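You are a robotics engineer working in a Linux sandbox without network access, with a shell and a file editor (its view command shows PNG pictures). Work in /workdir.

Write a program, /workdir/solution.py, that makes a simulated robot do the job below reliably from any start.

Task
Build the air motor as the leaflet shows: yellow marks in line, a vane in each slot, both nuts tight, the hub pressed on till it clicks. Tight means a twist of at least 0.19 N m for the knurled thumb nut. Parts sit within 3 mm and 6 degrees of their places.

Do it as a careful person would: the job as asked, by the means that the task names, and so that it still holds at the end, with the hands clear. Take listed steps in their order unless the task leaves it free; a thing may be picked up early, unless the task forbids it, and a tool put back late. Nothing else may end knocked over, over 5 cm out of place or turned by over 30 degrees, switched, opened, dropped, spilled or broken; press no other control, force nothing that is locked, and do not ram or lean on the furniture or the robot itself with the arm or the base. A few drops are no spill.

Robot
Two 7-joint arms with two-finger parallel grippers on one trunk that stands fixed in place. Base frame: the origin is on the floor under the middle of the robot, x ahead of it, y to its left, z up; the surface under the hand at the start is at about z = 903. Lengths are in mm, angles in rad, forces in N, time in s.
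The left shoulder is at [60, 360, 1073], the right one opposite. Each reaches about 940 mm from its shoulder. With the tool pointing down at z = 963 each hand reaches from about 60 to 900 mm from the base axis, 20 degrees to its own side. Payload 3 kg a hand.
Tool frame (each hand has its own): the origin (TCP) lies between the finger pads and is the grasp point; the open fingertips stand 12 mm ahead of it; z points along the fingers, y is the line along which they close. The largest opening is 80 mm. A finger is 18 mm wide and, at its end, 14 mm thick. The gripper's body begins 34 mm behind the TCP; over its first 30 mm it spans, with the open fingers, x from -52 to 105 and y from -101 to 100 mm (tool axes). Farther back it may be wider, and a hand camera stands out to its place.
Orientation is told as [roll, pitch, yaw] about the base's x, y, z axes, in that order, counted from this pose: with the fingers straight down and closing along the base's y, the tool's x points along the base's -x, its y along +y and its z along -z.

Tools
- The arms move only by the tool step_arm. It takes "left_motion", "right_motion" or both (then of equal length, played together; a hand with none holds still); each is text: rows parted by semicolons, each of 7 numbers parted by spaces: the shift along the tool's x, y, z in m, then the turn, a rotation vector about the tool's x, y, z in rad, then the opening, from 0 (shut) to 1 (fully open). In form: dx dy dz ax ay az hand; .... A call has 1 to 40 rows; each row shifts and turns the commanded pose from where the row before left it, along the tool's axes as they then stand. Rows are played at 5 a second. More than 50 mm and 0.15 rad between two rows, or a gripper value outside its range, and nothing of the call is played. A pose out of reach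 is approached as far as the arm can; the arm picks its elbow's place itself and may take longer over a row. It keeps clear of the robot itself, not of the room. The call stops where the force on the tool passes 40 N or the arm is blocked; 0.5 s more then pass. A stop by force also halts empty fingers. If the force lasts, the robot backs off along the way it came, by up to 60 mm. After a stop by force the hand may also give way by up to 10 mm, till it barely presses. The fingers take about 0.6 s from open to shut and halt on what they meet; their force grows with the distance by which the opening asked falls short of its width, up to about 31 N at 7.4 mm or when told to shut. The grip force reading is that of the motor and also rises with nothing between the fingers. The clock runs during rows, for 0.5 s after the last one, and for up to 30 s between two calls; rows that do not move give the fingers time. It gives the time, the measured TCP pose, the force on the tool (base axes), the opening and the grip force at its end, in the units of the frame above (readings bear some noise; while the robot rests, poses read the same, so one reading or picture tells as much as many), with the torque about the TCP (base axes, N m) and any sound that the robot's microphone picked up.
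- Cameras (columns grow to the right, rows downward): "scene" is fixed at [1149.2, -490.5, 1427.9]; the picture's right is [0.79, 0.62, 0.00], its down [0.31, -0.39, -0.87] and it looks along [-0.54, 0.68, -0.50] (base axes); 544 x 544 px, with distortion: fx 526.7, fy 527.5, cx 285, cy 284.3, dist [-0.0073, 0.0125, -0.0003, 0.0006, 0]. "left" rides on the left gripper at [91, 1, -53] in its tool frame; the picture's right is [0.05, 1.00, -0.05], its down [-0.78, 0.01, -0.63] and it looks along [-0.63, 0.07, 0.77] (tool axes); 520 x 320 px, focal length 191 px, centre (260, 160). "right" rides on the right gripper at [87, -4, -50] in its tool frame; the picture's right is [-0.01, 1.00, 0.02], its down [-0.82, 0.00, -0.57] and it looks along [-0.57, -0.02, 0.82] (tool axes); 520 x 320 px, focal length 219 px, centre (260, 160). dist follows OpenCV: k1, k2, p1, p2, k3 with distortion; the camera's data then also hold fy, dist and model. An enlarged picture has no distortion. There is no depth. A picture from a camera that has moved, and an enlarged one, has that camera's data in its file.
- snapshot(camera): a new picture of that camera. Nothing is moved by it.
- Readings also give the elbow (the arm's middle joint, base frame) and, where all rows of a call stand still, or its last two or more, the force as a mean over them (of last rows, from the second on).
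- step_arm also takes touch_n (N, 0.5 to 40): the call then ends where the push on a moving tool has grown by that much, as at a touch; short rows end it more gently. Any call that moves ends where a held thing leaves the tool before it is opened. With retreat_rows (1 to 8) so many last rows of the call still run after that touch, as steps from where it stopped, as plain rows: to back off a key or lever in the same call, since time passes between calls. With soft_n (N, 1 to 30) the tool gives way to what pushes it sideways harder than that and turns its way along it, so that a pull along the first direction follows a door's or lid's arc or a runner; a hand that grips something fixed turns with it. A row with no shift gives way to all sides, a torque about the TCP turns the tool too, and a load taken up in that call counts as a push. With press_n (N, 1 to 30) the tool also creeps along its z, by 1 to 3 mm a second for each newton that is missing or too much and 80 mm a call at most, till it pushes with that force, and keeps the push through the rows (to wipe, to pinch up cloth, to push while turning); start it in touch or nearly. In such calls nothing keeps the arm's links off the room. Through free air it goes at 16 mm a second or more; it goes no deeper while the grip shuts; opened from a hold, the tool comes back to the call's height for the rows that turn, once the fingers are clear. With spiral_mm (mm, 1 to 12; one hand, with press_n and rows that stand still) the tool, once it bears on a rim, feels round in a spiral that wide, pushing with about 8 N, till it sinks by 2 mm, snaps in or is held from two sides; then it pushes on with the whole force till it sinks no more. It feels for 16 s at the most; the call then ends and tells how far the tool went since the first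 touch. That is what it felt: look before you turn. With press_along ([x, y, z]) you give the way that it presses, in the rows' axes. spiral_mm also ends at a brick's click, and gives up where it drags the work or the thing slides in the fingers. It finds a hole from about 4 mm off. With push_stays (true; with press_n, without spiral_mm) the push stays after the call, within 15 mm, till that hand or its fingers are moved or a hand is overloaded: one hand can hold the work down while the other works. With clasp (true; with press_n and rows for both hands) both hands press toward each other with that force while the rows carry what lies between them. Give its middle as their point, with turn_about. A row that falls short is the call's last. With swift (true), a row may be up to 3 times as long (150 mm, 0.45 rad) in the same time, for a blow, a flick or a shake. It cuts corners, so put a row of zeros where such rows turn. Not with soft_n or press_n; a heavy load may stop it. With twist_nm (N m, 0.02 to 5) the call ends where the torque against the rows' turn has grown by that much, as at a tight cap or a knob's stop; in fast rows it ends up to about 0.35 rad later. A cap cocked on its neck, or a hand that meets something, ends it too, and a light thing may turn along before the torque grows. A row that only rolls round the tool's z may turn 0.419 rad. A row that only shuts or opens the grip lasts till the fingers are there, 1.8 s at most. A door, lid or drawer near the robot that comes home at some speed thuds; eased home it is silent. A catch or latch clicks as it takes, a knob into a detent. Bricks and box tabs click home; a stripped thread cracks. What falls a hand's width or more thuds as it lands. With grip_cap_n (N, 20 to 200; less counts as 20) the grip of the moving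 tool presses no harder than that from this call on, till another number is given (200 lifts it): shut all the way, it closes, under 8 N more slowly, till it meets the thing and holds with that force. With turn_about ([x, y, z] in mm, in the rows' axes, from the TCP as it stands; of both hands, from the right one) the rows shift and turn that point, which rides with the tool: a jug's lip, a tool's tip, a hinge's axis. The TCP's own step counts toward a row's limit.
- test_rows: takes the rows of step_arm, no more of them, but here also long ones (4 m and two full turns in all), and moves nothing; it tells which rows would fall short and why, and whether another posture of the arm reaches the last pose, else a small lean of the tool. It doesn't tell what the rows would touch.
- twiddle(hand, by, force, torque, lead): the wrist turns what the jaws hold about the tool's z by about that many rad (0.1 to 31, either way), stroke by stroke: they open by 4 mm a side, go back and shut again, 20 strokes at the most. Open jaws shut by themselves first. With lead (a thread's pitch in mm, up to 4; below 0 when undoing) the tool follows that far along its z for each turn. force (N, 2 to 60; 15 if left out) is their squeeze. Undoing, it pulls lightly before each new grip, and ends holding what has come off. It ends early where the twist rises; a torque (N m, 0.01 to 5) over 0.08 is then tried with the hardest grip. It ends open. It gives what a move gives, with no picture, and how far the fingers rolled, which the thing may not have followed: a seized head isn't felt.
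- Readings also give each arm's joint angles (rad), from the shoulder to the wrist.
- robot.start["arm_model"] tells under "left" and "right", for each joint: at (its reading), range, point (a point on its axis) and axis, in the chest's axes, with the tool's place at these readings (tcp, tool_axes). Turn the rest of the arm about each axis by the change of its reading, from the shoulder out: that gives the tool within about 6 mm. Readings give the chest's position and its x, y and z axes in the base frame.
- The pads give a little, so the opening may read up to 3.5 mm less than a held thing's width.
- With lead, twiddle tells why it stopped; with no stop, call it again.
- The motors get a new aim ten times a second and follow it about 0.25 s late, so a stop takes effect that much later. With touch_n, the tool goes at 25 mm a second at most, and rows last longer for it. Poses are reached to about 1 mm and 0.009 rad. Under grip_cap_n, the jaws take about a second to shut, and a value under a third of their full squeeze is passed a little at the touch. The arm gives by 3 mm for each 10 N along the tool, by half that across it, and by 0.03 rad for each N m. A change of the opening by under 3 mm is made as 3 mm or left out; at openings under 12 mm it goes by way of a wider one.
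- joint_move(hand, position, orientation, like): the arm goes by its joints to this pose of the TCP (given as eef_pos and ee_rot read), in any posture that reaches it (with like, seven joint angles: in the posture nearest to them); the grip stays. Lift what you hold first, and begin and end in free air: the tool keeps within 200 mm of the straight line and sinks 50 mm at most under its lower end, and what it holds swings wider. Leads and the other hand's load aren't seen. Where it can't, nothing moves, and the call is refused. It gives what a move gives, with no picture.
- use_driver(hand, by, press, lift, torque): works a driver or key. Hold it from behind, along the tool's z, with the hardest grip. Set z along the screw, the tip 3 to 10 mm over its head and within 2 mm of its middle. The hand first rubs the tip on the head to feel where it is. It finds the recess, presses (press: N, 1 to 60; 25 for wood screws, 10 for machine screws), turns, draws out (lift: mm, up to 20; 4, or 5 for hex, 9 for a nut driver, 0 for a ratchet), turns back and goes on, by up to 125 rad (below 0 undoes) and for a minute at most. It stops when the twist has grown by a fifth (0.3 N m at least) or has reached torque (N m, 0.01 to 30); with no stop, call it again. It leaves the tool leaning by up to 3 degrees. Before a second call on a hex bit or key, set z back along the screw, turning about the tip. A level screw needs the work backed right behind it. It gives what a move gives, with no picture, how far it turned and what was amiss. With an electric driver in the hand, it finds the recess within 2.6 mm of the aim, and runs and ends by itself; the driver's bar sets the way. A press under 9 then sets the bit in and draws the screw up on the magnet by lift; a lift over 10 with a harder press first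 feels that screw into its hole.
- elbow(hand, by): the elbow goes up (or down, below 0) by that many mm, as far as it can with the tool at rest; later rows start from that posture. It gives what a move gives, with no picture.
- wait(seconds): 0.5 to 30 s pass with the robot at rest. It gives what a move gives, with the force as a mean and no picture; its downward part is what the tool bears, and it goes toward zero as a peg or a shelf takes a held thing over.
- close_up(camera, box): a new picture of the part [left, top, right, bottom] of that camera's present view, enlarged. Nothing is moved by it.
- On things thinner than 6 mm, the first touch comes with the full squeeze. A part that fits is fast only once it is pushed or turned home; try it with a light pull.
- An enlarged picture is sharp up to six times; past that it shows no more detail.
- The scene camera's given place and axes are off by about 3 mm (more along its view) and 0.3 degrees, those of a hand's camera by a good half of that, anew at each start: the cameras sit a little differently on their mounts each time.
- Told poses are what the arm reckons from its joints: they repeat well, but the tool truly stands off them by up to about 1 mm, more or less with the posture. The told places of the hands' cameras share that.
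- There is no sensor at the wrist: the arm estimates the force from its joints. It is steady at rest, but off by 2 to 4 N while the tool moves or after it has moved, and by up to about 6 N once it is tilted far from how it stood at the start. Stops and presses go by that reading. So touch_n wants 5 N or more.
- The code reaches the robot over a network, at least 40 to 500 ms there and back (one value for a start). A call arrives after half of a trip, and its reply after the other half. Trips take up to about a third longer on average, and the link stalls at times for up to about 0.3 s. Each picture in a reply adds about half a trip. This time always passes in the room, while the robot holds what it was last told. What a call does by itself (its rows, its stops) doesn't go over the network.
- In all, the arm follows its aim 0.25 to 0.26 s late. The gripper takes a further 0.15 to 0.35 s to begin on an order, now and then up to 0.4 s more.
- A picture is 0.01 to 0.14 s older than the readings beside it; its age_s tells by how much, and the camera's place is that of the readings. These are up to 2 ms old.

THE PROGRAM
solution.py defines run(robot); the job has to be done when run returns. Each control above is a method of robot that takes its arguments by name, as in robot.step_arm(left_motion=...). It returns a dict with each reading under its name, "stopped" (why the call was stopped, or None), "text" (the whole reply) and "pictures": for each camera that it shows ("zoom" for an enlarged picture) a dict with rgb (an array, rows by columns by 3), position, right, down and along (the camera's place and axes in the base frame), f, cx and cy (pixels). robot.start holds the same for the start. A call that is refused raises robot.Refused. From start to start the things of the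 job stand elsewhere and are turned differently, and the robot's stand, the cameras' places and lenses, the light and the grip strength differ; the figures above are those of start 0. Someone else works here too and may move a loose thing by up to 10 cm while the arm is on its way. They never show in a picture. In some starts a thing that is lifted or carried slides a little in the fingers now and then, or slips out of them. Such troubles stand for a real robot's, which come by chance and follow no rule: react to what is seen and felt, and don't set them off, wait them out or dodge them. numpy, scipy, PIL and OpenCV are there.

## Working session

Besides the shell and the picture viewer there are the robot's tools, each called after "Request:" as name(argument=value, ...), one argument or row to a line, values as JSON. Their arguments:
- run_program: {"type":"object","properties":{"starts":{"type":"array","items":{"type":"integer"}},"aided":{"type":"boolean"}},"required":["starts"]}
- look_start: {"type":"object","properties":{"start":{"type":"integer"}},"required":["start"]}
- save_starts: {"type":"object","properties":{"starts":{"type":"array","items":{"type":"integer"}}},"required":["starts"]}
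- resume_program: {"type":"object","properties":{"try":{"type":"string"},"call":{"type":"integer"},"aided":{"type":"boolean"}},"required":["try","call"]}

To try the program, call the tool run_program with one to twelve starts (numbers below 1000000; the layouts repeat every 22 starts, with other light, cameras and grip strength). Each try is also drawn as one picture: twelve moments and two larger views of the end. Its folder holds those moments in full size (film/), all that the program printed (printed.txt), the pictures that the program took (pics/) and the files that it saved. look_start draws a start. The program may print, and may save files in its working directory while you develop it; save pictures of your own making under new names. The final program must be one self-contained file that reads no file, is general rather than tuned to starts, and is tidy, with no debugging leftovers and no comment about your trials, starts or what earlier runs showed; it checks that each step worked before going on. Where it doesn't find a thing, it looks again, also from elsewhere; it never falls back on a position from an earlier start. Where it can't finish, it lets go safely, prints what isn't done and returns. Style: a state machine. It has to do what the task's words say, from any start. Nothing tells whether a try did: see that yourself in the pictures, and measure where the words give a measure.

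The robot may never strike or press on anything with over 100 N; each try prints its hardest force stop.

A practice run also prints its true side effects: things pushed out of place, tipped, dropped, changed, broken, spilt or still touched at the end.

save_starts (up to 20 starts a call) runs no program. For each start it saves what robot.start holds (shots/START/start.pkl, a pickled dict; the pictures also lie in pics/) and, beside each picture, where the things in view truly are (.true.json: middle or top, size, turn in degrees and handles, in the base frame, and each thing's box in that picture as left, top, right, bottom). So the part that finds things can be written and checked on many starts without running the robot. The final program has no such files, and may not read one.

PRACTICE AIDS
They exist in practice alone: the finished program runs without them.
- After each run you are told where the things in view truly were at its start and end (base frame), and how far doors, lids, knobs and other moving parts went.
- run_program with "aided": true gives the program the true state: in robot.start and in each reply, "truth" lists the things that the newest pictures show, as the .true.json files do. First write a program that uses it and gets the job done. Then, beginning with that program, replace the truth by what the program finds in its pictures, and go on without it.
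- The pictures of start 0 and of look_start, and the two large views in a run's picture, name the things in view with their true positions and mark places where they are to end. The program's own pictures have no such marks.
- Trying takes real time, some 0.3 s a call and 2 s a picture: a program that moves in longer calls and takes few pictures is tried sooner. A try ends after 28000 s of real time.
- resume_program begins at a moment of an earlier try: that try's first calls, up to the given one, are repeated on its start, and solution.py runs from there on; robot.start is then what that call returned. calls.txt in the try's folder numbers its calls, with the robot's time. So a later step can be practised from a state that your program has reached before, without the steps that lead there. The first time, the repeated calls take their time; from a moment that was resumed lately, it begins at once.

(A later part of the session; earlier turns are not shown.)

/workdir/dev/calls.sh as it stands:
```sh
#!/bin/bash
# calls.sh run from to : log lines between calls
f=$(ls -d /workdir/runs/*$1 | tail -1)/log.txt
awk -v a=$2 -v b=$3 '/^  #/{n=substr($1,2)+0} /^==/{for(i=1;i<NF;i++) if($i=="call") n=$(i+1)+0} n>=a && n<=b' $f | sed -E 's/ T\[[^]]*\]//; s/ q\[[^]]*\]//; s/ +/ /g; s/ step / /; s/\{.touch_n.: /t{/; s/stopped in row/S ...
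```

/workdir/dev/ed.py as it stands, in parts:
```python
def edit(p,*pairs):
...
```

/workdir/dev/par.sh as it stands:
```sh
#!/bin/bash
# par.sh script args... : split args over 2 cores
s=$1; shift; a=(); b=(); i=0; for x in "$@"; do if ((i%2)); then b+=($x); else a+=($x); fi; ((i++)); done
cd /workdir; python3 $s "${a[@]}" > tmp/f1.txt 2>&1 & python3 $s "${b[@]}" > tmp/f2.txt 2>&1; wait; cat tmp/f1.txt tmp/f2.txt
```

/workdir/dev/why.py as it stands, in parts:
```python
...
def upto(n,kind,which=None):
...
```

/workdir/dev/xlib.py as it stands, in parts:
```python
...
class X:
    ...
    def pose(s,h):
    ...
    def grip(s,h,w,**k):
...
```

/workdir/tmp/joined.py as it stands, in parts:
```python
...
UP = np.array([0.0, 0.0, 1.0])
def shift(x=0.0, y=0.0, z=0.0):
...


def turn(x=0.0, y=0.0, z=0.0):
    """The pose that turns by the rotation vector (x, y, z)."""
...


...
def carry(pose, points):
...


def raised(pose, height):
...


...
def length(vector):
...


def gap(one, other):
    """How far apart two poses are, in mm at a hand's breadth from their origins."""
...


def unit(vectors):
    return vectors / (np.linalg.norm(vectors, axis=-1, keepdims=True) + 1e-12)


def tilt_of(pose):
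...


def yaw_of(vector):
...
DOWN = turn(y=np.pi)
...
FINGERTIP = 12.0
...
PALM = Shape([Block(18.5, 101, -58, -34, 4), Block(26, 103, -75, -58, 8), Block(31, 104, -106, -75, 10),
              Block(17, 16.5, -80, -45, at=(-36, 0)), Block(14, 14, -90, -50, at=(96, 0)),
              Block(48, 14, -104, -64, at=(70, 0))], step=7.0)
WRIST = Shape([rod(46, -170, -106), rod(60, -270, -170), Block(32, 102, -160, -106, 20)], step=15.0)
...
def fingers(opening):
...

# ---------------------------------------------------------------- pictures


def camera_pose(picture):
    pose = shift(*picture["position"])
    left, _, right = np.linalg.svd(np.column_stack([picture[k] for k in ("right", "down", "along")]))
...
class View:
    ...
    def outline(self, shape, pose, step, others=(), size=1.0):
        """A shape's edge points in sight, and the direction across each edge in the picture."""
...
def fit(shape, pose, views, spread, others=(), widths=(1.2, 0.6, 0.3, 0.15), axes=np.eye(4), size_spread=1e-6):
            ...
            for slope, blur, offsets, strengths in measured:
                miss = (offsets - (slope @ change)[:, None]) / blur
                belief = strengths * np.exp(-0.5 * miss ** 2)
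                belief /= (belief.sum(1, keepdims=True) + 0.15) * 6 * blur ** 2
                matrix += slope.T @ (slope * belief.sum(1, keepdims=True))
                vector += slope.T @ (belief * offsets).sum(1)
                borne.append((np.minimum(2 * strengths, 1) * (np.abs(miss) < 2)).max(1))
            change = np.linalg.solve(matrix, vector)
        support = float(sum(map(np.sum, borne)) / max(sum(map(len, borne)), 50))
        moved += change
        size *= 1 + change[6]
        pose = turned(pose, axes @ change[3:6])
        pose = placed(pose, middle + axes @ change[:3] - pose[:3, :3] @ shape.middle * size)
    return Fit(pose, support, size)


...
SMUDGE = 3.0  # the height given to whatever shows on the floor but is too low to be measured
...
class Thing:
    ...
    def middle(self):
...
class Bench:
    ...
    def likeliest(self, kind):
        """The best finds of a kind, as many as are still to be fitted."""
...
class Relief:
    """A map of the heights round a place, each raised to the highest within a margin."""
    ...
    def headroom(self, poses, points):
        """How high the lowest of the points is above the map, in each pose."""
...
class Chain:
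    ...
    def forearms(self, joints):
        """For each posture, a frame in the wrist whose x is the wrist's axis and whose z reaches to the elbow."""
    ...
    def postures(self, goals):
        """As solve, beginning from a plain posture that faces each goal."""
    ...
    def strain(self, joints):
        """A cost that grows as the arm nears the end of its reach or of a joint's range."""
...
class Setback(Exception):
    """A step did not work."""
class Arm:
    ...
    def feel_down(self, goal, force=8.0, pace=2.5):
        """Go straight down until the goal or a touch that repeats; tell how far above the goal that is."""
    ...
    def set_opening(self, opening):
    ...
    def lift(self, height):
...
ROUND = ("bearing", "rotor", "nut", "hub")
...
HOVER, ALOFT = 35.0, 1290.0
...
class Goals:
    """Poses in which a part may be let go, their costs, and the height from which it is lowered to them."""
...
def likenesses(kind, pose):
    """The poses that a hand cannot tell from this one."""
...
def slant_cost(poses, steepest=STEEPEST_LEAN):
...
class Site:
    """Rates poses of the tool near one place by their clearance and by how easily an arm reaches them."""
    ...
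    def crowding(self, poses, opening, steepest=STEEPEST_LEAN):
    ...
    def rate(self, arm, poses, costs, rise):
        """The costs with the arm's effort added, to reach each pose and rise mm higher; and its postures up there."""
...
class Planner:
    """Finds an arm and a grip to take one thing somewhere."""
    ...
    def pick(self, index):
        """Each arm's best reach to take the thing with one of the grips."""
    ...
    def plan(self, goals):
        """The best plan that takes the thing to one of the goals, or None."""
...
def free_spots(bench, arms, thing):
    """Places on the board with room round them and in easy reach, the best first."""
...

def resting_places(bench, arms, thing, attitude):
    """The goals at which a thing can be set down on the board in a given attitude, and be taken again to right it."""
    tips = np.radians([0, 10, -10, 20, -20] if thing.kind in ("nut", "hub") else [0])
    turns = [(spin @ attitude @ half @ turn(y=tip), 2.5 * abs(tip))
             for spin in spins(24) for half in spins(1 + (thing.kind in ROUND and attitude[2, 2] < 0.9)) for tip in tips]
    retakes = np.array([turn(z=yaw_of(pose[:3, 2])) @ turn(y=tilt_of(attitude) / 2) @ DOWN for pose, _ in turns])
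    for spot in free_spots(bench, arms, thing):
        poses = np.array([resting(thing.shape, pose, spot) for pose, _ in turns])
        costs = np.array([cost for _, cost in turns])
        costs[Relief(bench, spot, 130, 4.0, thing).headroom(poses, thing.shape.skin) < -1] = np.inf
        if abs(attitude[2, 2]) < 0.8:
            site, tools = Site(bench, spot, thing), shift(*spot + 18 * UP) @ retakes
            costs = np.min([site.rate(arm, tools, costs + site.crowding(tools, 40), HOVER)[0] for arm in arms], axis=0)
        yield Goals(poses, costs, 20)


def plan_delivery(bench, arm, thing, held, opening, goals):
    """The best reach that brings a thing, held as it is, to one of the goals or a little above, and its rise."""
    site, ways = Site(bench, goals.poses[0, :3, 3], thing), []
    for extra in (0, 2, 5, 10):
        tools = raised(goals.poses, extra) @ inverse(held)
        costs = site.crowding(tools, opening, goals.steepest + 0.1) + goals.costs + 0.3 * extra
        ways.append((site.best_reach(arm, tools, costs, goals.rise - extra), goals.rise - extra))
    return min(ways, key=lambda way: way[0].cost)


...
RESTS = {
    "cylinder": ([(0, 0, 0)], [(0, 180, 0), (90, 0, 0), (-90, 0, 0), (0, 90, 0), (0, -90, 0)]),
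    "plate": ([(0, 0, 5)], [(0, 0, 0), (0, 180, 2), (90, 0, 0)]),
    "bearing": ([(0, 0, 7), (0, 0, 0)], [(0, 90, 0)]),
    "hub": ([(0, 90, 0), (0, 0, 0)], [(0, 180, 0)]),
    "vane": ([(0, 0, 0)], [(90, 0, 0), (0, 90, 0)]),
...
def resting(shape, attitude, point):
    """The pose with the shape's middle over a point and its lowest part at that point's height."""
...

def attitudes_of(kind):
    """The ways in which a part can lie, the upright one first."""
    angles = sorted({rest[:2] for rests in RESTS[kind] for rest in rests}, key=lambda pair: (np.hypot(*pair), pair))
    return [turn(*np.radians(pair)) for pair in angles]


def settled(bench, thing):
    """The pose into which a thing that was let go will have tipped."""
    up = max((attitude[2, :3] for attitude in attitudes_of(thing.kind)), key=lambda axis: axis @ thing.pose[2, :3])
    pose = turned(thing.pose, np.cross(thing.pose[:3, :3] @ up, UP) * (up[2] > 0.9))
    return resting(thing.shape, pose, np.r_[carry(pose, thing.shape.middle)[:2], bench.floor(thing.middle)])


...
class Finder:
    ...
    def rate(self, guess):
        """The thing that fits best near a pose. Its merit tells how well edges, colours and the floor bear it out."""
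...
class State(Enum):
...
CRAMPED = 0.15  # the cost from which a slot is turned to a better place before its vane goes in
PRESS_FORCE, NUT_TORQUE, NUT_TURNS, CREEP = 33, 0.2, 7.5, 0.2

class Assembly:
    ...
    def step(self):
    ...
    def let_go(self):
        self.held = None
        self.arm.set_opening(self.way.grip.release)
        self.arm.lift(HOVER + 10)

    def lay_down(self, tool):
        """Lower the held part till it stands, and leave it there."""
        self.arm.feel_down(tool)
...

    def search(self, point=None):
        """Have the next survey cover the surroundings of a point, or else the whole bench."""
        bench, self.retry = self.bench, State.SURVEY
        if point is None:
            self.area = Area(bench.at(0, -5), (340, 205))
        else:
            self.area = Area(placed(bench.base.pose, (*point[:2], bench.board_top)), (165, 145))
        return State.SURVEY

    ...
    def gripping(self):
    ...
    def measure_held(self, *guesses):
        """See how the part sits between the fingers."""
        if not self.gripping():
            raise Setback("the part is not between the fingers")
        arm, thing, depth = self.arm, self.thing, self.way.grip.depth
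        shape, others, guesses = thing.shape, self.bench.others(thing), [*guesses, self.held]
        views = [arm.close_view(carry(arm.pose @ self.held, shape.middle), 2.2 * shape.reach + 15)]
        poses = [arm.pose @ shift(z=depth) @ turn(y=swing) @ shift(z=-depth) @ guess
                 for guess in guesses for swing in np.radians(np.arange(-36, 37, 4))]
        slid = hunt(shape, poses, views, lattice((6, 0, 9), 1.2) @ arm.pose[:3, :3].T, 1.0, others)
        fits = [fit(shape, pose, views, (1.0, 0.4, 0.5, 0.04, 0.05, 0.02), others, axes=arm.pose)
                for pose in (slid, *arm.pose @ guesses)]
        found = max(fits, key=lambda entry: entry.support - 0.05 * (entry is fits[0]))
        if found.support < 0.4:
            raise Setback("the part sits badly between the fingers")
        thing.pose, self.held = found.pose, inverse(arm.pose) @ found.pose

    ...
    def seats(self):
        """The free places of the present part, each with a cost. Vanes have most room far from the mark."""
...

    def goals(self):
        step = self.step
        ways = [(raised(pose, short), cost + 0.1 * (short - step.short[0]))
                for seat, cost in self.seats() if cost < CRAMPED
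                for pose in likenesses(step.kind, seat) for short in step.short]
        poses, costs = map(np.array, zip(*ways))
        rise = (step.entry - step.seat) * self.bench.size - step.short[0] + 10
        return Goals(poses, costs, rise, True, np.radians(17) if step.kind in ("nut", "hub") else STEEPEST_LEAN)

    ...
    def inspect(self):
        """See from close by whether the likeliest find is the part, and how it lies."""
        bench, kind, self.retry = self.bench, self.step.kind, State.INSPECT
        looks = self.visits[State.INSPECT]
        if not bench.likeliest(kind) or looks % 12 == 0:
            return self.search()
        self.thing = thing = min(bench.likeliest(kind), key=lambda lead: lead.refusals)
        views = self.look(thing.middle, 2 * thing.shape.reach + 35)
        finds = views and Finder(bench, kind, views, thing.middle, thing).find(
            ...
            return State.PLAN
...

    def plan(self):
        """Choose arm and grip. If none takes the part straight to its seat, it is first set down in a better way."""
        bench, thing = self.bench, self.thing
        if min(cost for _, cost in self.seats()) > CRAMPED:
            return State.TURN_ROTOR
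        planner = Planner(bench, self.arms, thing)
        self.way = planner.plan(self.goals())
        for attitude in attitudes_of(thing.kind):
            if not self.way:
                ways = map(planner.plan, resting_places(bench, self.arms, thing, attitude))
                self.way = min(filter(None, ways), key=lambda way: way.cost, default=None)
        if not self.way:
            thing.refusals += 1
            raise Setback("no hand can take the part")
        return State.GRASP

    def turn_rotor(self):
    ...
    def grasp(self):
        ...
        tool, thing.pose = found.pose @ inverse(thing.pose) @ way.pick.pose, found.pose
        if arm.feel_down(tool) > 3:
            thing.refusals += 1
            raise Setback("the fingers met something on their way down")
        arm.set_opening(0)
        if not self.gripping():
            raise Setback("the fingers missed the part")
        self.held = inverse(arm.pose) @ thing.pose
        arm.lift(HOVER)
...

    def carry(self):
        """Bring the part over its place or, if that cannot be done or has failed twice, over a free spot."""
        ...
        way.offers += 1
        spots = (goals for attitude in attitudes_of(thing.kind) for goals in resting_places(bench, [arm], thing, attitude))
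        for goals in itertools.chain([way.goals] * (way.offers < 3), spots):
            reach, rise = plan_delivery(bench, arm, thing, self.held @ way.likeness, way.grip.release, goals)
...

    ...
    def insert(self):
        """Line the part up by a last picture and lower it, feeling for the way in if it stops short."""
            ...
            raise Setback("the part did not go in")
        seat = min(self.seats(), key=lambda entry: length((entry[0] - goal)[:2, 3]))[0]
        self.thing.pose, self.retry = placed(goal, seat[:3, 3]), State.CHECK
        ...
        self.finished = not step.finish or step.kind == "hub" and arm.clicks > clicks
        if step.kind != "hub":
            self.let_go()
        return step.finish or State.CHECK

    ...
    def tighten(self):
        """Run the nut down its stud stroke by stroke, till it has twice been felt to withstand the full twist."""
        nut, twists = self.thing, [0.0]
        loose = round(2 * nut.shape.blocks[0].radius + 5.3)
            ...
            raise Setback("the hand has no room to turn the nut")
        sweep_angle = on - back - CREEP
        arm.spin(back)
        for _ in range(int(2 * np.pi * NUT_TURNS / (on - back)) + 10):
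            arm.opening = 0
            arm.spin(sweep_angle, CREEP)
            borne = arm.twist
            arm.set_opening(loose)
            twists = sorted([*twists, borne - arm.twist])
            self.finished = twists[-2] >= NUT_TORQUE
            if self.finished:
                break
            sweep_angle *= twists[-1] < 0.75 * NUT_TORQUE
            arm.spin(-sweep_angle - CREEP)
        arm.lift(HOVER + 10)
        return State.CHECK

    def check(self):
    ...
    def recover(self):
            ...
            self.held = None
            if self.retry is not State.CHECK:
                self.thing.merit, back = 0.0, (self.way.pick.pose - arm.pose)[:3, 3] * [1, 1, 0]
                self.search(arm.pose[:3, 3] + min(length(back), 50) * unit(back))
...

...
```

View /workdir/tmp/m.png

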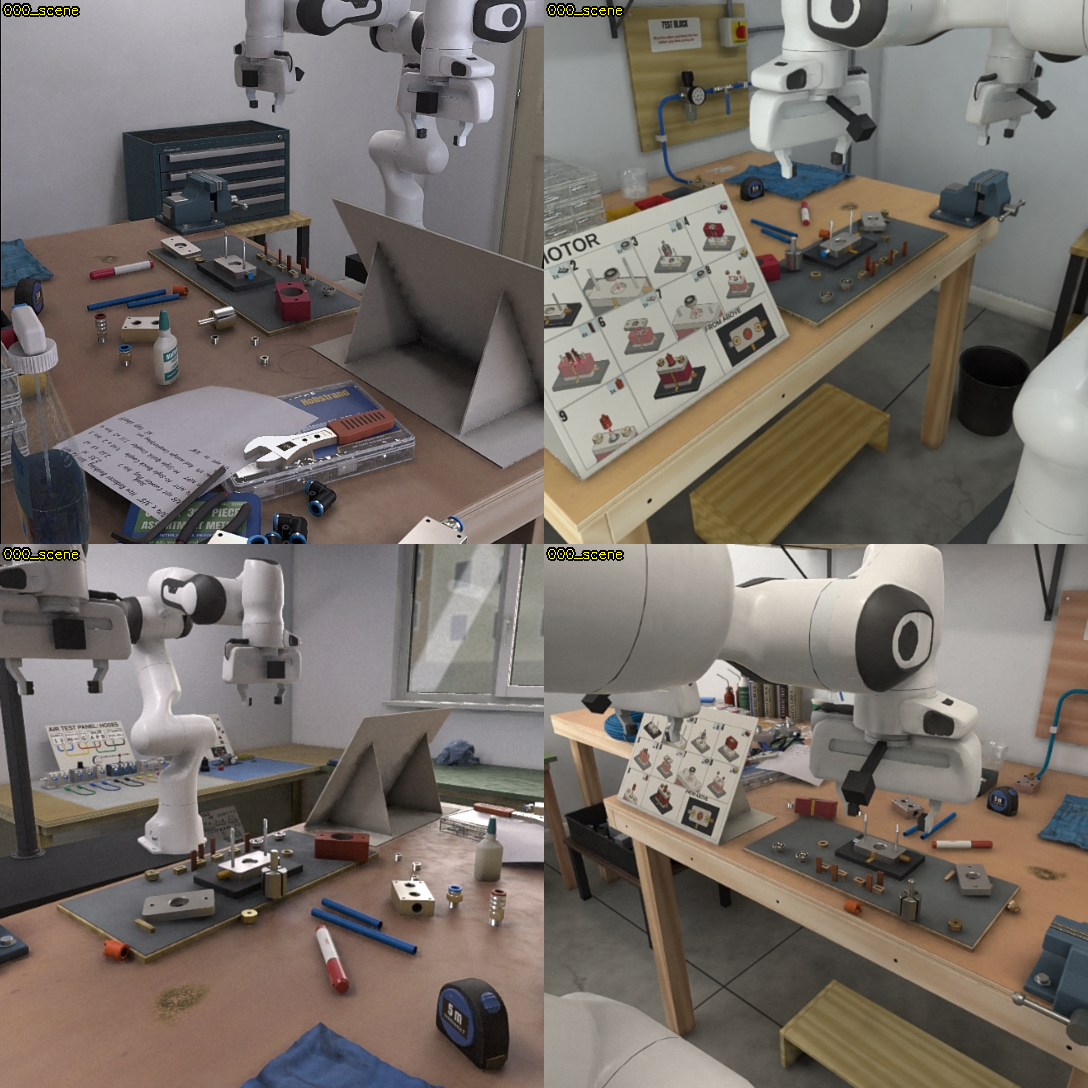

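```bash
cd /workdir && cp -r src tmp/src_ctx8a && cat dev/ed.py && cat > tmp/t16.py <<'E'
import sys; sys.path.insert(0,'/workdir/dev')
from why import *
job=upto(16,'rotor'); b,thing=job.bench,job.thing
pl=Planner(b,job.arms,thing); print(b.size,thing.pose[:3,3],b.board_top)
rows=[]
for g,(P,c) in zip(pl.grips,pl.approaches):
    k=np.isfinite(slant_cost(P)); P,c=P[k],c[k]
    if not len(P): continue
    for a in job.arms:
        k=np.linalg.norm(P[:,:3,3]-210*P[:,:3,2]-a.chain.shoulder,axis=1)<815
        if not k.any(): continue
        J,ok=a.chain.postures(P[k]); Q=P[k][ok]
        if not len(Q): continue
        sh={"fingers":fingers(g.opening),"palm":PALM,"wrist":WRIST}
        H=np.array([rel.headroom(Q,sh[part].skin)-below for part,rel,below,cost in pl.site.tests[:4]]+[pl.site.for_forearm.headroom(a.chain.forearms(J[ok]),Site.FOREARM)-65]).T
        for q,h in zip(Q,H): rows.append((np.maximum(-h,0).sum(),f"{a.name} {h.round(1)} d{g.depth} at{carry(g.pose,(0,0,g.depth)).round()} skew{np.degrees(g.skew):.0f} z{q[:3,2]} x{q[:3,0]}"))
for r in sorted(rows)[:8]: print(r)
print(len(rows))
for t in b.things: print(t.kind,t.middle.round())
T=b.tall; T=T[(np.abs(T[:,0]-880)<200)&(np.abs(T[:,1]-60)<160)]; print(len(T)); print(np.unique((T[:,:2]//30*30).astype(int),axis=0).tolist())
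E
SIZE=1.0 python3 tmp/t16.py
```

```text
def edit(p,*pairs):
    import glob
    p=glob.glob('/workdir/src/'+p+'*')[0] if '/' not in p else p
    s=open(p).read()
    for a,b in pairs:
        if isinstance(a,tuple):
            assert s.count(a[0])==1,(p,a[0],s.count(a[0]))
            i=s.index(a[0]); j=s.index(a[1],i+1) if a[1] else len(s); s=s[:i]+b+s[j:]
        else:
            assert s.count(a)==1,(p,a,s.count(a)); s=s.replace(a,b)
    open(p,'w').write(s)
1.0 [898.57  23.4  927.78] 920.2595499165674
(np.float32(24.020264), 'left [-9.9 -7.3  7.7 32.7 -6.8] d7.0 at[ 0.  0. 21.] skew0 z[ 0.8   0.09 -0.6 ] x[ 0.6  -0.04  0.8 ]')
(np.float32(24.15924), 'left [  4.3 -10.2   4.1  29.1 -14. ] d7.0 at[ 0.  0. 14.] skew0 z[ 0.72  0.08 -0.69] x[ 0.69 -0.17  0.7 ]')
(np.float32(24.54181), 'left [  7.4  -9.5  10.1  35.1 -15. ] d7.0 at[ 0.  0. 14.] skew15 z[ 0.7   0.06 -0.71] x[0.71 0.02 0.7 ]')
(np.float32(24.84851), 'left [  5.6 -10.1   1.2  26.2 -14.7] d7.0 at[ 0.  0. 14.] skew0 z[ 0.71  0.07 -0.7 ] x[ 0.68 -0.28  0.67]')
(np.float32(25.824219), 'left [  5.6 -11.7   9.1  34.1 -14.1] d7.0 at[ 0.  0. 14.] skew15 z[ 0.71  0.07 -0.7 ] x[0.69 0.14 0.71]')
(np.float32(26.17987), 'left [-16.1  -7.7   5.3  30.3  -2.5] d4.0 at[ 0.  0. 14.] skew15 z[ 0.78  0.13 -0.61] x[ 0.62 -0.01  0.79]')
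(np.float32(26.71753), 'left [  7.4 -10.4  10.2  35.2 -16.3] d7.0 at[ 0.  0. 14.] skew0 z[ 0.7   0.04 -0.71] x[0.71 0.08 0.7 ]')
(np.float32(29.713867), 'left [  5.6 -11.1   9.3  34.3 -18.6] d7.0 at[ 0.  0. 14.] skew0 z[ 0.71  0.03 -0.7 ] x[ 0.7  -0.04  0.71]')
4205
base [ 781. -158.  970.]
bearing [ 781. -158.  948.]
cylinder [790.  57. 941.]
plate [ 797. -368.  933.]
bearing [687.  41. 931.]
hub [ 913. -161.  919.]
vane [652. -84. 940.]
vane [ 669. -114.  940.]
vane [ 661. -158.  940.]
vane [ 654. -222.  940.]
rotor [938.  21. 928.]
nut [ 805. -264.  928.]
nut [ 763. -440.  917.]
4040
[[660, 150], [660, 180], [660, 210], [690, 150], [690, 180], [690, 210], [720, 150], [720, 180], [720, 210], [750, 150], [750, 180], [750, 210], [780, 150], [780, 180], [780, 210], [810, 150], [810, 180], [810, 210], [840, 150], [840, 180], [840, 210], [870, 150], [870, 180], [870, 210], [1020, -90], [1020, -60], [1020, -30], [1020, 120], [1050, -90], [1050, -60], [1050, -30], [1050, 90], [1050, 120], [1050, 150]]
```

```bash
cd /workdir && cat > tmp/e1.py <<'E'
import sys; sys.path.insert(0,'/workdir/dev')
from ed import edit
edit('f_',
(('    CLEARANCES = [','    SPANS'),'''    CLEARANCES = [("wrist", 10, 2, np.inf, True), ("palm", 2, 0.5, np.inf, True), ("fingers", 0.9, -1.5, np.inf, False),
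                  ("fingers", 4, -25, np.inf, True), ("fingers", 2.5, -SMUDGE, 1.5, True),
                  ("wrist", 16, 8, 4.0, True), ("palm", 4, 2, 4.0, True), ("fingers", 0.9, 0, 4.0, False),
                  ("fingers", 2, 0, 0.6, False), ("fingers", 4.5, 0, 0.3, False),
                  ("palm", 8, 5, 0.4, True), ("palm", 16, 10, 0.15, True), ("wrist", 35, 20, 0.3, True)]
'''),
('''            reached &= self.for_forearm.headroom(arm.chain.forearms(joints), self.FOREARM) > 65
            effort = arm.chain.strain(joints) + 0.02 * np.abs(joints - arm.joints).sum(1)
''','''            headroom = self.for_forearm.headroom(arm.chain.forearms(joints), self.FOREARM)
            reached &= headroom > 48
            effort = arm.chain.strain(joints) + 0.02 * np.abs(joints - arm.joints).sum(1) + 0.4 * np.maximum(65 - headroom, 0)
'''),
('[(0, 0, z) for z in (29, 38, 21, 14)], (4.0, 7.0), 4.5, 2.0)','[(0, 0, z) for z in (29, 38, 21, 14)], (4.0, 7.0, 10.0), 4.5, 2.0)'),
('[(0, 0, 14.5), (4, 0, 11), (-4, 0, 11)], (6.5, 9.5)','[(0, 0, 14.5), (4, 0, 11), (-4, 0, 11), (0, 0, 6.5)], (6.5, 9.5)'),
('for z in (15, 20, 8)], (4.0, 6.5, 8.5), 4.5)','for z in (15, 20, 8)], (4.0, 6.5, 8.5, 10.0), 4.5)'),
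)
E
python3 tmp/e1.py; sed -i 's/FOREARM)-65/FOREARM)-48/' tmp/t16.py; SIZE=1.0 python3 tmp/t16.py | head -8;  SIZE=1.0 KINDS=hub,rotor,bearing dev/par.sh dev/plantest.py 16 19 21 13;  SIZE=1.0 python3 dev/why.py 19:hub | cut -c1-200
```

```text
1.0 [898.57  23.4  927.78] 920.2595499165674
(np.float32(0.0), 'left [13.4  4.1 11.6 35.1  2. ] d7.0 at[ 0.  0. 14.] skew15 z[ 0.7   0.06 -0.71] x[0.71 0.02 0.7 ]')
(np.float32(2.970398), 'left [13.4 -3.  11.7 35.2  0.7] d7.0 at[ 0.  0. 14.] skew0 z[ 0.7   0.04 -0.71] x[0.71 0.08 0.7 ]')
(np.float32(4.942627), 'left [ 9.5  1.4  8.7 32.2 -4.9] d4.0 at[ 0.  0. 14.] skew0 z[ 0.71  0.03 -0.7 ] x[ 0.7  -0.04  0.71]')
(np.float32(5.07666), 'left [ 0.7 -2.9 12.4 35.9 -2.2] d10.0 at[ 0.  0. 21.] skew15 z[ 0.79  0.06 -0.62] x[ 0.62 -0.01  0.79]')
(np.float32(5.46698), 'left [11.6 -5.5  2.7 26.2  2.3] d7.0 at[ 0.  0. 14.] skew0 z[ 0.71  0.07 -0.7 ] x[ 0.68 -0.28  0.67]')
(np.float32(5.902893), 'left [15.6 -5.9 13.7 37.2  5.4] d10.0 at[ 0.  0. 14.] skew15 z[ 0.7   0.06 -0.71] x[0.71 0.02 0.7 ]')
(np.float32(6.156616), 'left [-2.2 -4.  11.  34.5 13.3] d10.0 at[ 0.  0. 21.] skew0 z[ 0.8   0.09 -0.6 ] x[ 0.6  -0.04  0.8 ]')
16 rot:l23.8/45(w40s15)>r0.7/18 hub:r17.6/21(w22s15)>r3.1/37>r0.1/0 18s
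21 hub:r6.5/14>l0.1/0 8s
19 hub:l17.9/12(w22s45)>l3.1/37>l0.1/0 11s
13 bea:l5.4/8 [press bea 4] [press bea 8] hub:l4.8/19>l0.5/7 [press hub 8] 8s
19:hub
  hub [820.    91.   925.21] axis [-0.65 -0.76  0.  ] x [-0. -0. -1.] dist [806, 884]
   l lack 0.2 wr/palm/fing/clut[88.4 25.  -0.  23.5] w22 d10.0 at[0. 0. 8.] skew45 roll16 z[ 0.02 -0.27 -0.96] x[ 1.    0.07 -0.  ]
   l lack 0.4 wr/palm/fing/clut[87.9 27.3 -0.2 23.3] w22 d8.5 at[0. 0. 8.] skew45 roll16 z[ 0.02 -0.24 -0.97] x[ 1.    0.07 -0.  ]
   l lack 1.1 wr/palm/fing/clut[80.8 12.3 -0.8 22.7] w22 d10.0 at[0. 0. 8.] skew30 roll16 z[-0.03 -0.3  -0.95] x[ 0.94  0.33 -0.13]
   l lack 2.1 wr/palm/fing/clut[67.9  2.6 -1.8 21.7] w22 d10.0 at[0. 0. 8.] skew15 roll8 z[-0.04 -0.39 -0.92] x[ 0.82  0.51 -0.25]
   left dir [ 0.94 -0.33] leans [ 5 10 15 20 25 30 35 40 45 50 55 60]
   right dir [0.86 0.51] leans [30 35 40 45 50 55 60 65 70]
```

```bash
cd /workdir && dev/calls.sh 2222 228 266 170 | grep -v -E "plan .*None"
```

```text
== plan (vane 3) call 228
 plan 1.3s left cost 2.57 grip 0.20 at[ 2.06 0. 41.27] z[ 0.13 0. -0.99] pick 1.94 z[ 0.3 -0.06 -0.95] x[-0.24 0.96 -0.13]
== grasp (vane 3) call 228
 #229 641s l 11r p[615.3 25.9 991.3] F[-1.5 2.9 1.8] w15.0 g0 
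 fit070 grasp ['vane'] sup 0.86 d[ 0.12 -0.35 0.04] r[-0.03 0.1 -0.19] at[617.43 28.26 933.05] tilt 0.1
 #231 646s l 15r t{8.0} p[615.5 26.1 956.1] F[-2. 1.3 2.3] w15.0 g0 
 left grasp -0.0
 #232 648s l 2r p[615.5 26.2 956.3] F[-1.1 1.8 1.9] w2.4 g43 
 #233 650s l 7r p[615.6 25.5 990.6] F[-0.3 1.4 0.9] w2.4 g44 
 fit071 measure_held ['vane'] sup 0.73 d[ 0.97 -0.09 0.06] r[-0.78 1.62 1.18] at[621.62 22.84 971.19] tilt 30.8
 fit072 measure_held ['vane'] sup 0.07 d[0.12 0.25 0.07] r[ 1.09 -0.31 0.16] at[618.82 27.81 967.45] tilt 4.3
 fit073 measure_held ['vane'] sup 0.18 d[0.04 0.51 0.06] r[ 0.07 -0.28 0.22] at[620.31 28.32 967.77] tilt 10.6
 fit074 measure_held ['vane'] sup 0.90 d[1.35 0.48 0.45] r[-2.45 -0.85 2.77] at[621.35 30.07 967.3 ] tilt 18.7
 fit075 measure_held ['vane'] sup 0.04 d[0.01 0.03 0.01] r[0.21 0.01 0. ] at[617.41 27.1 967.08] tilt 0.2
== carry (vane 3) call 234
 #235 657s l 20r p[ 724.1 27.9 1062.3] F[-1.5 0.2 2.3] w2.4 g43 
 fit076 measure_held ['vane'] sup 0.88 d[ 0.18 0.12 -0.15] r[-0.12 -0.56 -1.28] at[ 720.14 27.32 1041.1 ] tilt 15.5
 fit077 measure_held ['vane'] sup 0.83 d[ 0.34 0.18 -0.2 ] r[ 0.83 -0.27 -1.11] at[ 720.36 27.28 1038.82] tilt 0.8
== carry (vane 3) call 236
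 #237 660s l 7r p[ 719. 26.9 1068.2] F[-1.8 2.5 0.9] w2.4 g43 
 fit078 measure_held ['vane'] sup 0.79 d[ 0.2 0.07 -0.08] r[ 0.93 -0.79 0.36] at[ 719.82 26.43 1044.46] tilt 20.9
 fit079 measure_held ['vane'] sup 0.85 d[ 0.1 -0.09 -0.06] r[-0.1 -0.83 -0.08] at[ 720.71 26.33 1046.53] tilt 1.0
== insert (vane 3) call 238
 fit080 sight_rotor ['rotor'] sup 0.86 d[-0.47 -0.13 0.23] r[ 0.03 -0.03 0.22] at[705.98 27.37 974.46] tilt 0.0
 #240 664s l 3r p[ 719.1 27.4 1065.7] F[-1.4 2.5 1.7] w2.4 g43 
 #241 670s l 26r t{8.0} p[ 718.9 27.2 1023.5] F[-1.8 1.4 2. ] w2.4 g43 STOP 21 : touch
 #242 672s l 14r t{8.0} p[ 718.7 27.3 1023.4] F[-1. 1.5 1.1] w2.4 g43 STOP 5 : touch
 left insert 20.5
 #243 690s l 6r {'press_n': 10, 'press_along': [0.36, 0.04, 0.93], 'spiral_mm': 3} p[ 716.5 27. 1021.3] F[-4. 4.2 8.6] w2.4 g44 the left tool went since the first touch: 
 #244 691s l 8r t{8.0} p[ 716.7 26.9 1021.4] F[-2. 2.4 2.7] w2.4 g43 STOP 4 : touch
 #245 694s l 13r t{8.0} p[ 716.5 27.5 1021.3] F[-0.2 1.7 1.9] w2.4 g43 STOP 5 : touch
 left insert 18.4
Setback in INSERT: the part did not go in
== recover (vane 3) call 245
 #246 696s l 6r p[ 716.6 28.2 1056.3] F[-0.1 1.2 0.8] w2.4 g43 
== carry (vane 3) call 246
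 #247 700s l 13r p[659.6 203.6 976.4] F[-1.8 1.8 1.9] w2.4 g43 
 fit081 measure_held ['vane'] sup 0.58 d[-0. -0.12 -0.01] r[ 2.95 -1.3 -0.97] at[652.08 203.14 962.39] tilt 27.3
 fit082 measure_held ['vane'] sup 0.73 d[ 0.1 -0.35 -0. ] r[ 2.29 -0.51 -0.57] at[661.33 202.75 954.56] tilt 1.9
== set_down (vane 3) call 248
 #249 704s l 9r t{8.0} p[660.7 201.1 956.5] F[-1.5 1.5 4. ] w2.4 g43 
 left lay_down 1.8
 #250 706s l 2r p[660.1 201.8 954.6] F[-1.7 2. 1.3] w13.3 g0 
 #251 708s l 8r p[660.6 201.7 999.6] F[-0.4 2.4 0.2] w13.3 g0 
== inspect (vane 3) call 251
 #252 712s l 9r p[ 686.3 121.2 1031.6] F[0.2 0.9 1.7] w79.9 g0 
 #254 716s l 11r p[ 740.4 229.1 1031.3] F[0.1 1.4 1.3] w79.9 g0 
 found vane 1s 0.92 [651. 200. 921.] t90
 fit083 INSPECT vane 0.92
== plan (vane 3) call 255
 plan 0.3s left cost 4.14 grip 0.00 at[ 9.7 0. 35.03] z[-0.92 0. -0.38] pick 0.71 z[-0.38 -0.02 -0.92] x[ 0.92 0.02 -0.38]
 plan 0.2s left cost 4.15 grip 0.00 at[ 9.7 0. 35.03] z[-0.92 0. -0.38] pick 0.71 z[-0.38 -0.02 -0.92] x[ 0.92 0.02 -0.38]
 plan 0.2s left cost 4.67 grip 0.00 at[ 9.3 0. 35.85] z[-0.87 0. -0.5 ] pick 1.73 z[-0.5 -0.02 -0.87] x[ 0.87 0.01 -0.5 ]
== grasp (vane 3) call 255
 #256 727s l 25r p[668.5 200.4 965.8] F[ 0.5 -0.4 0.6] w15.3 g0 
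 fit084 grasp ['vane'] sup 0.84 d[ 0.14 0.34 -0.05] r[ 0.1 -0.01 0.09] at[651.38 200.61 920.77] tilt 89.9
 #258 732s l 15r t{8.0} p[669.1 200.6 930.8] F[0.5 0.1 0.6] w15.3 g0 
 left grasp 0.3
 #259 734s l 2r p[669.1 200.6 930.9] F[0.5 0. 0.6] w2.7 g43 
 #260 737s l 7r p[668.9 201.1 965.1] F[-0.2 -0.3 -1.6] w2.7 g43 
 fit085 measure_held ['vane'] sup 0.19 d[0.06 0.02 0.03] r[-0.13 -0.3 0.02] at[654.82 201.19 956.95] tilt 58.2
 fit086 measure_held ['vane'] sup 0.26 d[0.62 0.03 0.23] r[0.07 0.47 0.1 ] at[651.68 200.61 955.25] tilt 89.5
 fit087 measure_held ['vane'] sup 0.25 d[0.3 0.3 0.08] r[0.2 0.37 0.7 ] at[650.92 200.81 955.08] tilt 89.5
Setback in GRASP: the part sits badly between the fingers
== recover (vane 3) call 261
 #262 740s l 6r p[ 668.5 201. 1000.2] F[-0.3 0. -1.1] w2.7 g42 
== carry (vane 3) call 262
 #263 746s l 24r p[ 595.6 -113. 979.7] F[-1.7 4.1 2.4] w2.7 g43 
 fit088 measure_held ['vane'] sup 0.18 d[0.17 0.05 0.07] r[-0.26 -0.53 0.01] at[ 603.71 -109.83 965.76] tilt 31.4
 fit089 measure_held ['vane'] sup 0.23 d[0.27 0.33 0.16] r[0.2 0.23 0.78] at[ 605.56 -109.59 961.7 ] tilt 1.1
Setback in CARRY: the part sits badly between the fingers
== recover (vane 3) call 264
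 #265 750s l 6r p[ 596.3 -112.9 1014.5] F[-0.7 3.3 1.2] w2.7 g43 
== carry (vane 3) call 265
 #266 752s l 5r p[ 596.2 -113.1 987.2] F[-2. 3.8 3.3] w2.7 g43 
 fit090 measure_held ['vane'] sup 0.17 d[-0.15 0.04 -0.04] r[-0.19 -1.36 0.01] at[ 603.56 -109.86 971.57] tilt 34.7
 fit091 measure_held ['vane'] sup 0.21 d[0.07 0.33 0.05] r[ 0.23 -0.5 0.78] at[ 605.65 -109.61 969.05] tilt 0.7
Setback in CARRY: the part sits badly between the fingers
```

```bash
cd /workdir && F=runs/028_start2222/fits; python3 tmp/mont.py tmp/m.png 2 1.0 $F/070.jpg $F/074.jpg $F/076.jpg $F/077.jpg $F/086.jpg $F/089.jpg
```

```text
(no output)
```

View /workdir/tmp/m.png

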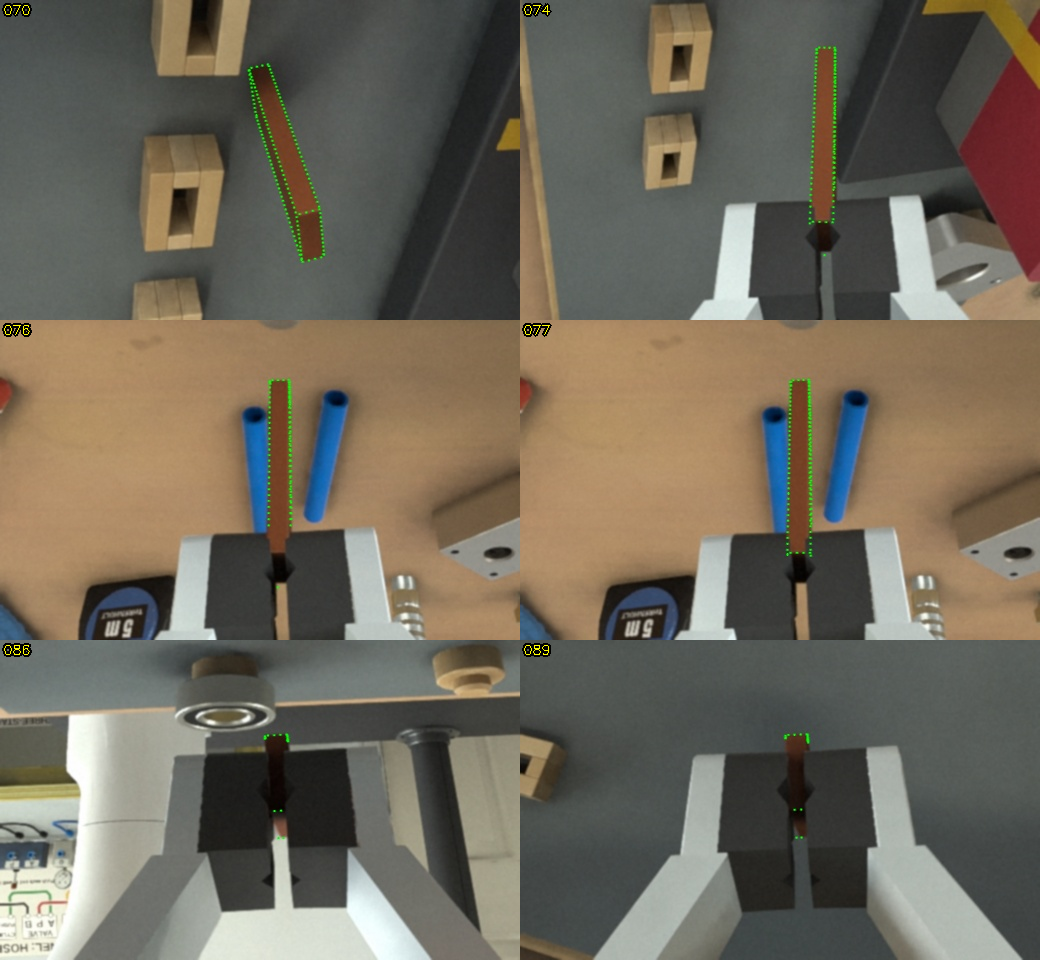

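```bash
cd /workdir && cat > tmp/e2.py <<'E'
import sys; sys.path.insert(0,'/workdir/dev')
from ed import edit
edit('f_',
('("fingers", 2.5, -SMUDGE, 1.5, True)','("fingers", 2.5, -SMUDGE, 5.0, True)'),
(('def resting_places(','def plan_delivery'),'''def resting_places(bench, arms, thing, attitude, sequel=None):
    """The goals at which a thing can be set down on the board in a given attitude, and be taken again.

    A lying thing is taken again to right it, an upright one as the sequel plans.
    """
    axes = {"nut": [(0, 1)], "hub": [(0, 1)], "cylinder": [(0, 1), (1, 0)], "plate": [(0, 1)], "bearing": [(0, 1)]}
    tips = [np.zeros(2), *(np.radians(tip) * np.array(axis) for axis in axes.get(thing.kind, ()) for tip in (10, -10, 20, -20))]
    turns = [(spin @ attitude @ half @ turn(*tip), thing.shape.reach / 6 * length(tip))
             for spin in spins(24) for half in spins(1 + (thing.kind in ROUND and attitude[2, 2] < 0.9)) for tip in tips]
    retakes = np.array([turn(z=yaw_of(pose[:3, 2])) @ turn(y=tilt_of(attitude) / 2) @ DOWN for pose, _ in turns])
    for spot in free_spots(bench, arms, thing):
        poses = np.array([resting(thing.shape, pose, spot) for pose, _ in turns])
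        costs = np.array([cost for _, cost in turns])
        costs[Relief(bench, spot, 130, 4.0, thing).headroom(poses, thing.shape.skin) < -1] = np.inf
        if abs(attitude[2, 2]) < 0.8:
            site, tools = Site(bench, spot, thing), shift(*spot + 18 * UP) @ retakes
            costs = np.min([site.rate(arm, tools, costs + site.crowding(tools, 40), HOVER)[0] for arm in arms], axis=0)
        elif sequel:
            site, tools = Site(bench, spot, thing), poses[::len(tips)] @ sequel.grip.pose
            efforts = site.rate(sequel.arm, tools, site.crowding(tools, sequel.grip.opening), HOVER)[0].clip(0, 4)
            costs += efforts.min() if thing.kind in ROUND else efforts.repeat(len(tips))
        yield Goals(poses, costs, 20)


'''))
edit('g_',
(('def attitudes_of(','def settled'),'''def attitudes_of(kind, steepest=np.inf):
    """The ways in which a part can lie, the upright one first, up to about a given tilt."""
    angles = sorted({rest[:2] for rests in RESTS[kind] for rest in rests}, key=lambda pair: (np.hypot(*pair), pair))
    return [turn(*pair) for pair in np.radians(angles) if length(pair) < steepest + 0.3]


'''))
edit('h_',
('PRESS_FORCE, NUT_TORQUE, NUT_TURNS, CREEP = 33, 0.2, 7.5, 0.2','''PRESS_FORCE = 33
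NUT_TORQUE, FREE_TORQUE, NUT_TURNS, CREEP = 0.2, 0.06, 7.5, 0.2'''),
('''    def search(self, point=None):''','''    def count_as_fitted(self, pose):
        """Take the part to be on the seat nearest to a pose, till the check says otherwise."""
        seat = self.nearest_seat(pose)
        self.thing.pose = min(likenesses(self.step.kind, seat), key=lambda likeness: gap(likeness, pose))
        self.bench.leads.remove(self.thing)
        self.bench.built.append(self.thing)
        self.finished, self.retry = not self.step.finish, State.CHECK

    def search(self, point=None):'''),
('''entry.support - 0.05 * (entry is fits[0]))
        if found.support < 0.4:''','''entry.support - 0.15 * (entry is fits[0]))
        in_sight = len(views[0].outline(shape, fits[-1].pose, 1.0, others)[0])
        if found.support < 0.4 * min(in_sight / FEWEST_POINTS, 1):'''),
('''    def goals(self):''','''    def nearest_seat(self, pose):
        return min((seat for seat, _ in self.seats()), key=lambda seat: aside(seat, pose))

    def goals(self):'''),
('''        self.thing = thing = min(bench.likeliest(kind), key=lambda lead: lead.refusals)
''','''        self.thing = thing = min(bench.likeliest(kind), key=lambda lead: (lead.refusals, aside(lead.pose, self.area.centre)))
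'''),
('''        if min(cost for _, cost in self.seats()) > CRAMPED:
            return State.TURN_ROTOR
        planner = Planner(bench, self.arms, thing)
        self.way = planner.plan(self.goals())
        for attitude in attitudes_of(thing.kind):
            if not self.way:
                ways = map(planner.plan, resting_places(bench, self.arms, thing, attitude))
                self.way = min(filter(None, ways), key=lambda way: way.cost, default=None)
        if not self.way:
            thing.refusals += 1
            raise Setback("no hand can take the part")
        return State.GRASP
''','''        if aside(self.nearest_seat(thing.pose), thing.pose) < 2.5 and tilt_of(thing.pose) < 0.2:
            self.count_as_fitted(thing.pose)
            return self.step.finish or State.CHECK
        if min(cost for _, cost in self.seats()) > CRAMPED:
            return State.TURN_ROTOR
        planner, goals = Planner(bench, self.arms, thing), self.goals()
        self.way = planner.plan(goals) or planner.relay(goals)
        if not self.way:
            thing.refusals += 1
            raise Setback("no hand can take the part")
        return State.GRASP
'''),
('''        if arm.feel_down(tool) > 3:
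            thing.refusals += 1
            raise Setback("the fingers met something on their way down")
        arm.set_opening(0)
        if not self.gripping():
            raise Setback("the fingers missed the part")
''','''        if arm.feel_down(tool) < 3:
            arm.set_opening(0)
        if not self.gripping():
            tips = fingers(way.grip.opening).skin
            tips = carry(raised(arm.pose, SMUDGE + 1), tips[tips[:, 2] == FINGERTIP])
            bench.smudges, thing.refusals = np.vstack([bench.smudges, tips]), thing.refusals + 1
            raise Setback("the fingers met something else or missed the part")
'''),
('''        spots = (goals for attitude in attitudes_of(thing.kind) for goals in resting_places(bench, [arm], thing, attitude))
''','''        attitudes = attitudes_of(thing.kind, tilt_of(way.pick.pose @ self.held))
        spots = (goals for attitude in attitudes for goals in resting_places(bench, [arm], thing, attitude))
'''),
(('''        seat = min(self.seats(), key=lambda entry: length((entry[0] - goal)''','''        if step.kind != "hub":
            self.let_go()'''),'''        self.count_as_fitted(goal)
        self.finished |= step.kind == "hub" and arm.clicks > clicks
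'''),
(('''        nut, twists = self.thing, [0.0]''','''        loose ='''),'''        nut, proofs = self.thing, 0
'''),
(('''        sweep_angle = on - back - CREEP''','''        arm.lift(HOVER + 10)
        return State.CHECK

    def check'''),'''        arm.spin(back)
        borne = 0.0
        for _ in range(int(2 * np.pi * NUT_TURNS / (on - back)) + 25):
            run_down = (on - back - CREEP) * (borne < FREE_TORQUE)
            arm.opening = 0
            arm.spin(run_down, CREEP)
            borne = arm.twist
            arm.set_opening(loose)
            borne -= arm.twist
            proofs += borne >= NUT_TORQUE and not run_down
            self.finished = proofs == 2
            if self.finished:
                break
            arm.spin(-run_down - CREEP)
'''),
('''            if self.retry is not State.CHECK:
                self.thing.merit, back =''','''            if self.retry is not State.CHECK and self.way.offers and aside(self.nearest_seat(arm.pose), arm.pose) < 30:
                self.count_as_fitted(self.goal)
            elif self.retry is not State.CHECK:
                self.thing.merit, back ='''),
)
edit('c_',('max(sum(map(len, borne)), 50))','max(sum(map(len, borne)), FEWEST_POINTS))'),
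('''# ---------------------------------------------------------------- pictures

''','''# ---------------------------------------------------------------- pictures

FEWEST_POINTS = 50  # a fit with fewer edge points in sight than this gets less support

'''))
edit('a_',('''def unit(vectors):''','''def aside(one, other):
    """How far apart the origins of two poses are, seen from above."""
    return length((one - other)[:2, 3])


def unit(vectors):'''))
E
python3 tmp/e2.py; grep -n "aside" src/*.py | cut -c1-150
```

```text
src/a_geometry.py:80:def aside(one, other):
src/f_plan.py:309:    sights = np.array([stretch * np.array([aside, -0.25, 1]) for stretch in (1, 1.5, 2.2) for aside in (0, -0.5, 0.5)])
src/g_find.py:306:    grown = [cloud + share * (cloud[:, 2:] - bench.table_top - 24) * (UP + bench.base.pose[:3, 1]) + aside
src/g_find.py:307:             for share in (0, 0.08, 0.16, 0.24) for aside in lattice((5, 5, 0), 5)[::2]]
src/h_states.py:247:        return min((seat for seat, _ in self.seats()), key=lambda seat: aside(seat, pose))
src/h_states.py:271:        ahead, aside = ((520, 190), (620, 150), (560, 330), (440, 150))[(self.visits[State.FIND_BASE] - 1) % 4]
src/h_states.py:273:            arm.go(raised(arm.aim, ALOFT - arm.pose[2, 3]), shift(ahead, aside * arm.side, ALOFT) @ DOWN)
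src/h_states.py:310:        self.thing = thing = min(bench.likeliest(kind), key=lambda lead: (lead.refusals, aside(lead.pose, self.area.centre)))
src/h_states.py:327:        if aside(self.nearest_seat(thing.pose), thing.pose) < 2.5 and tilt_of(thing.pose) < 0.2:
src/h_states.py:495:            if self.retry is not State.CHECK and self.way.offers and aside(self.nearest_seat(arm.pose), arm.pose) < 30:
```

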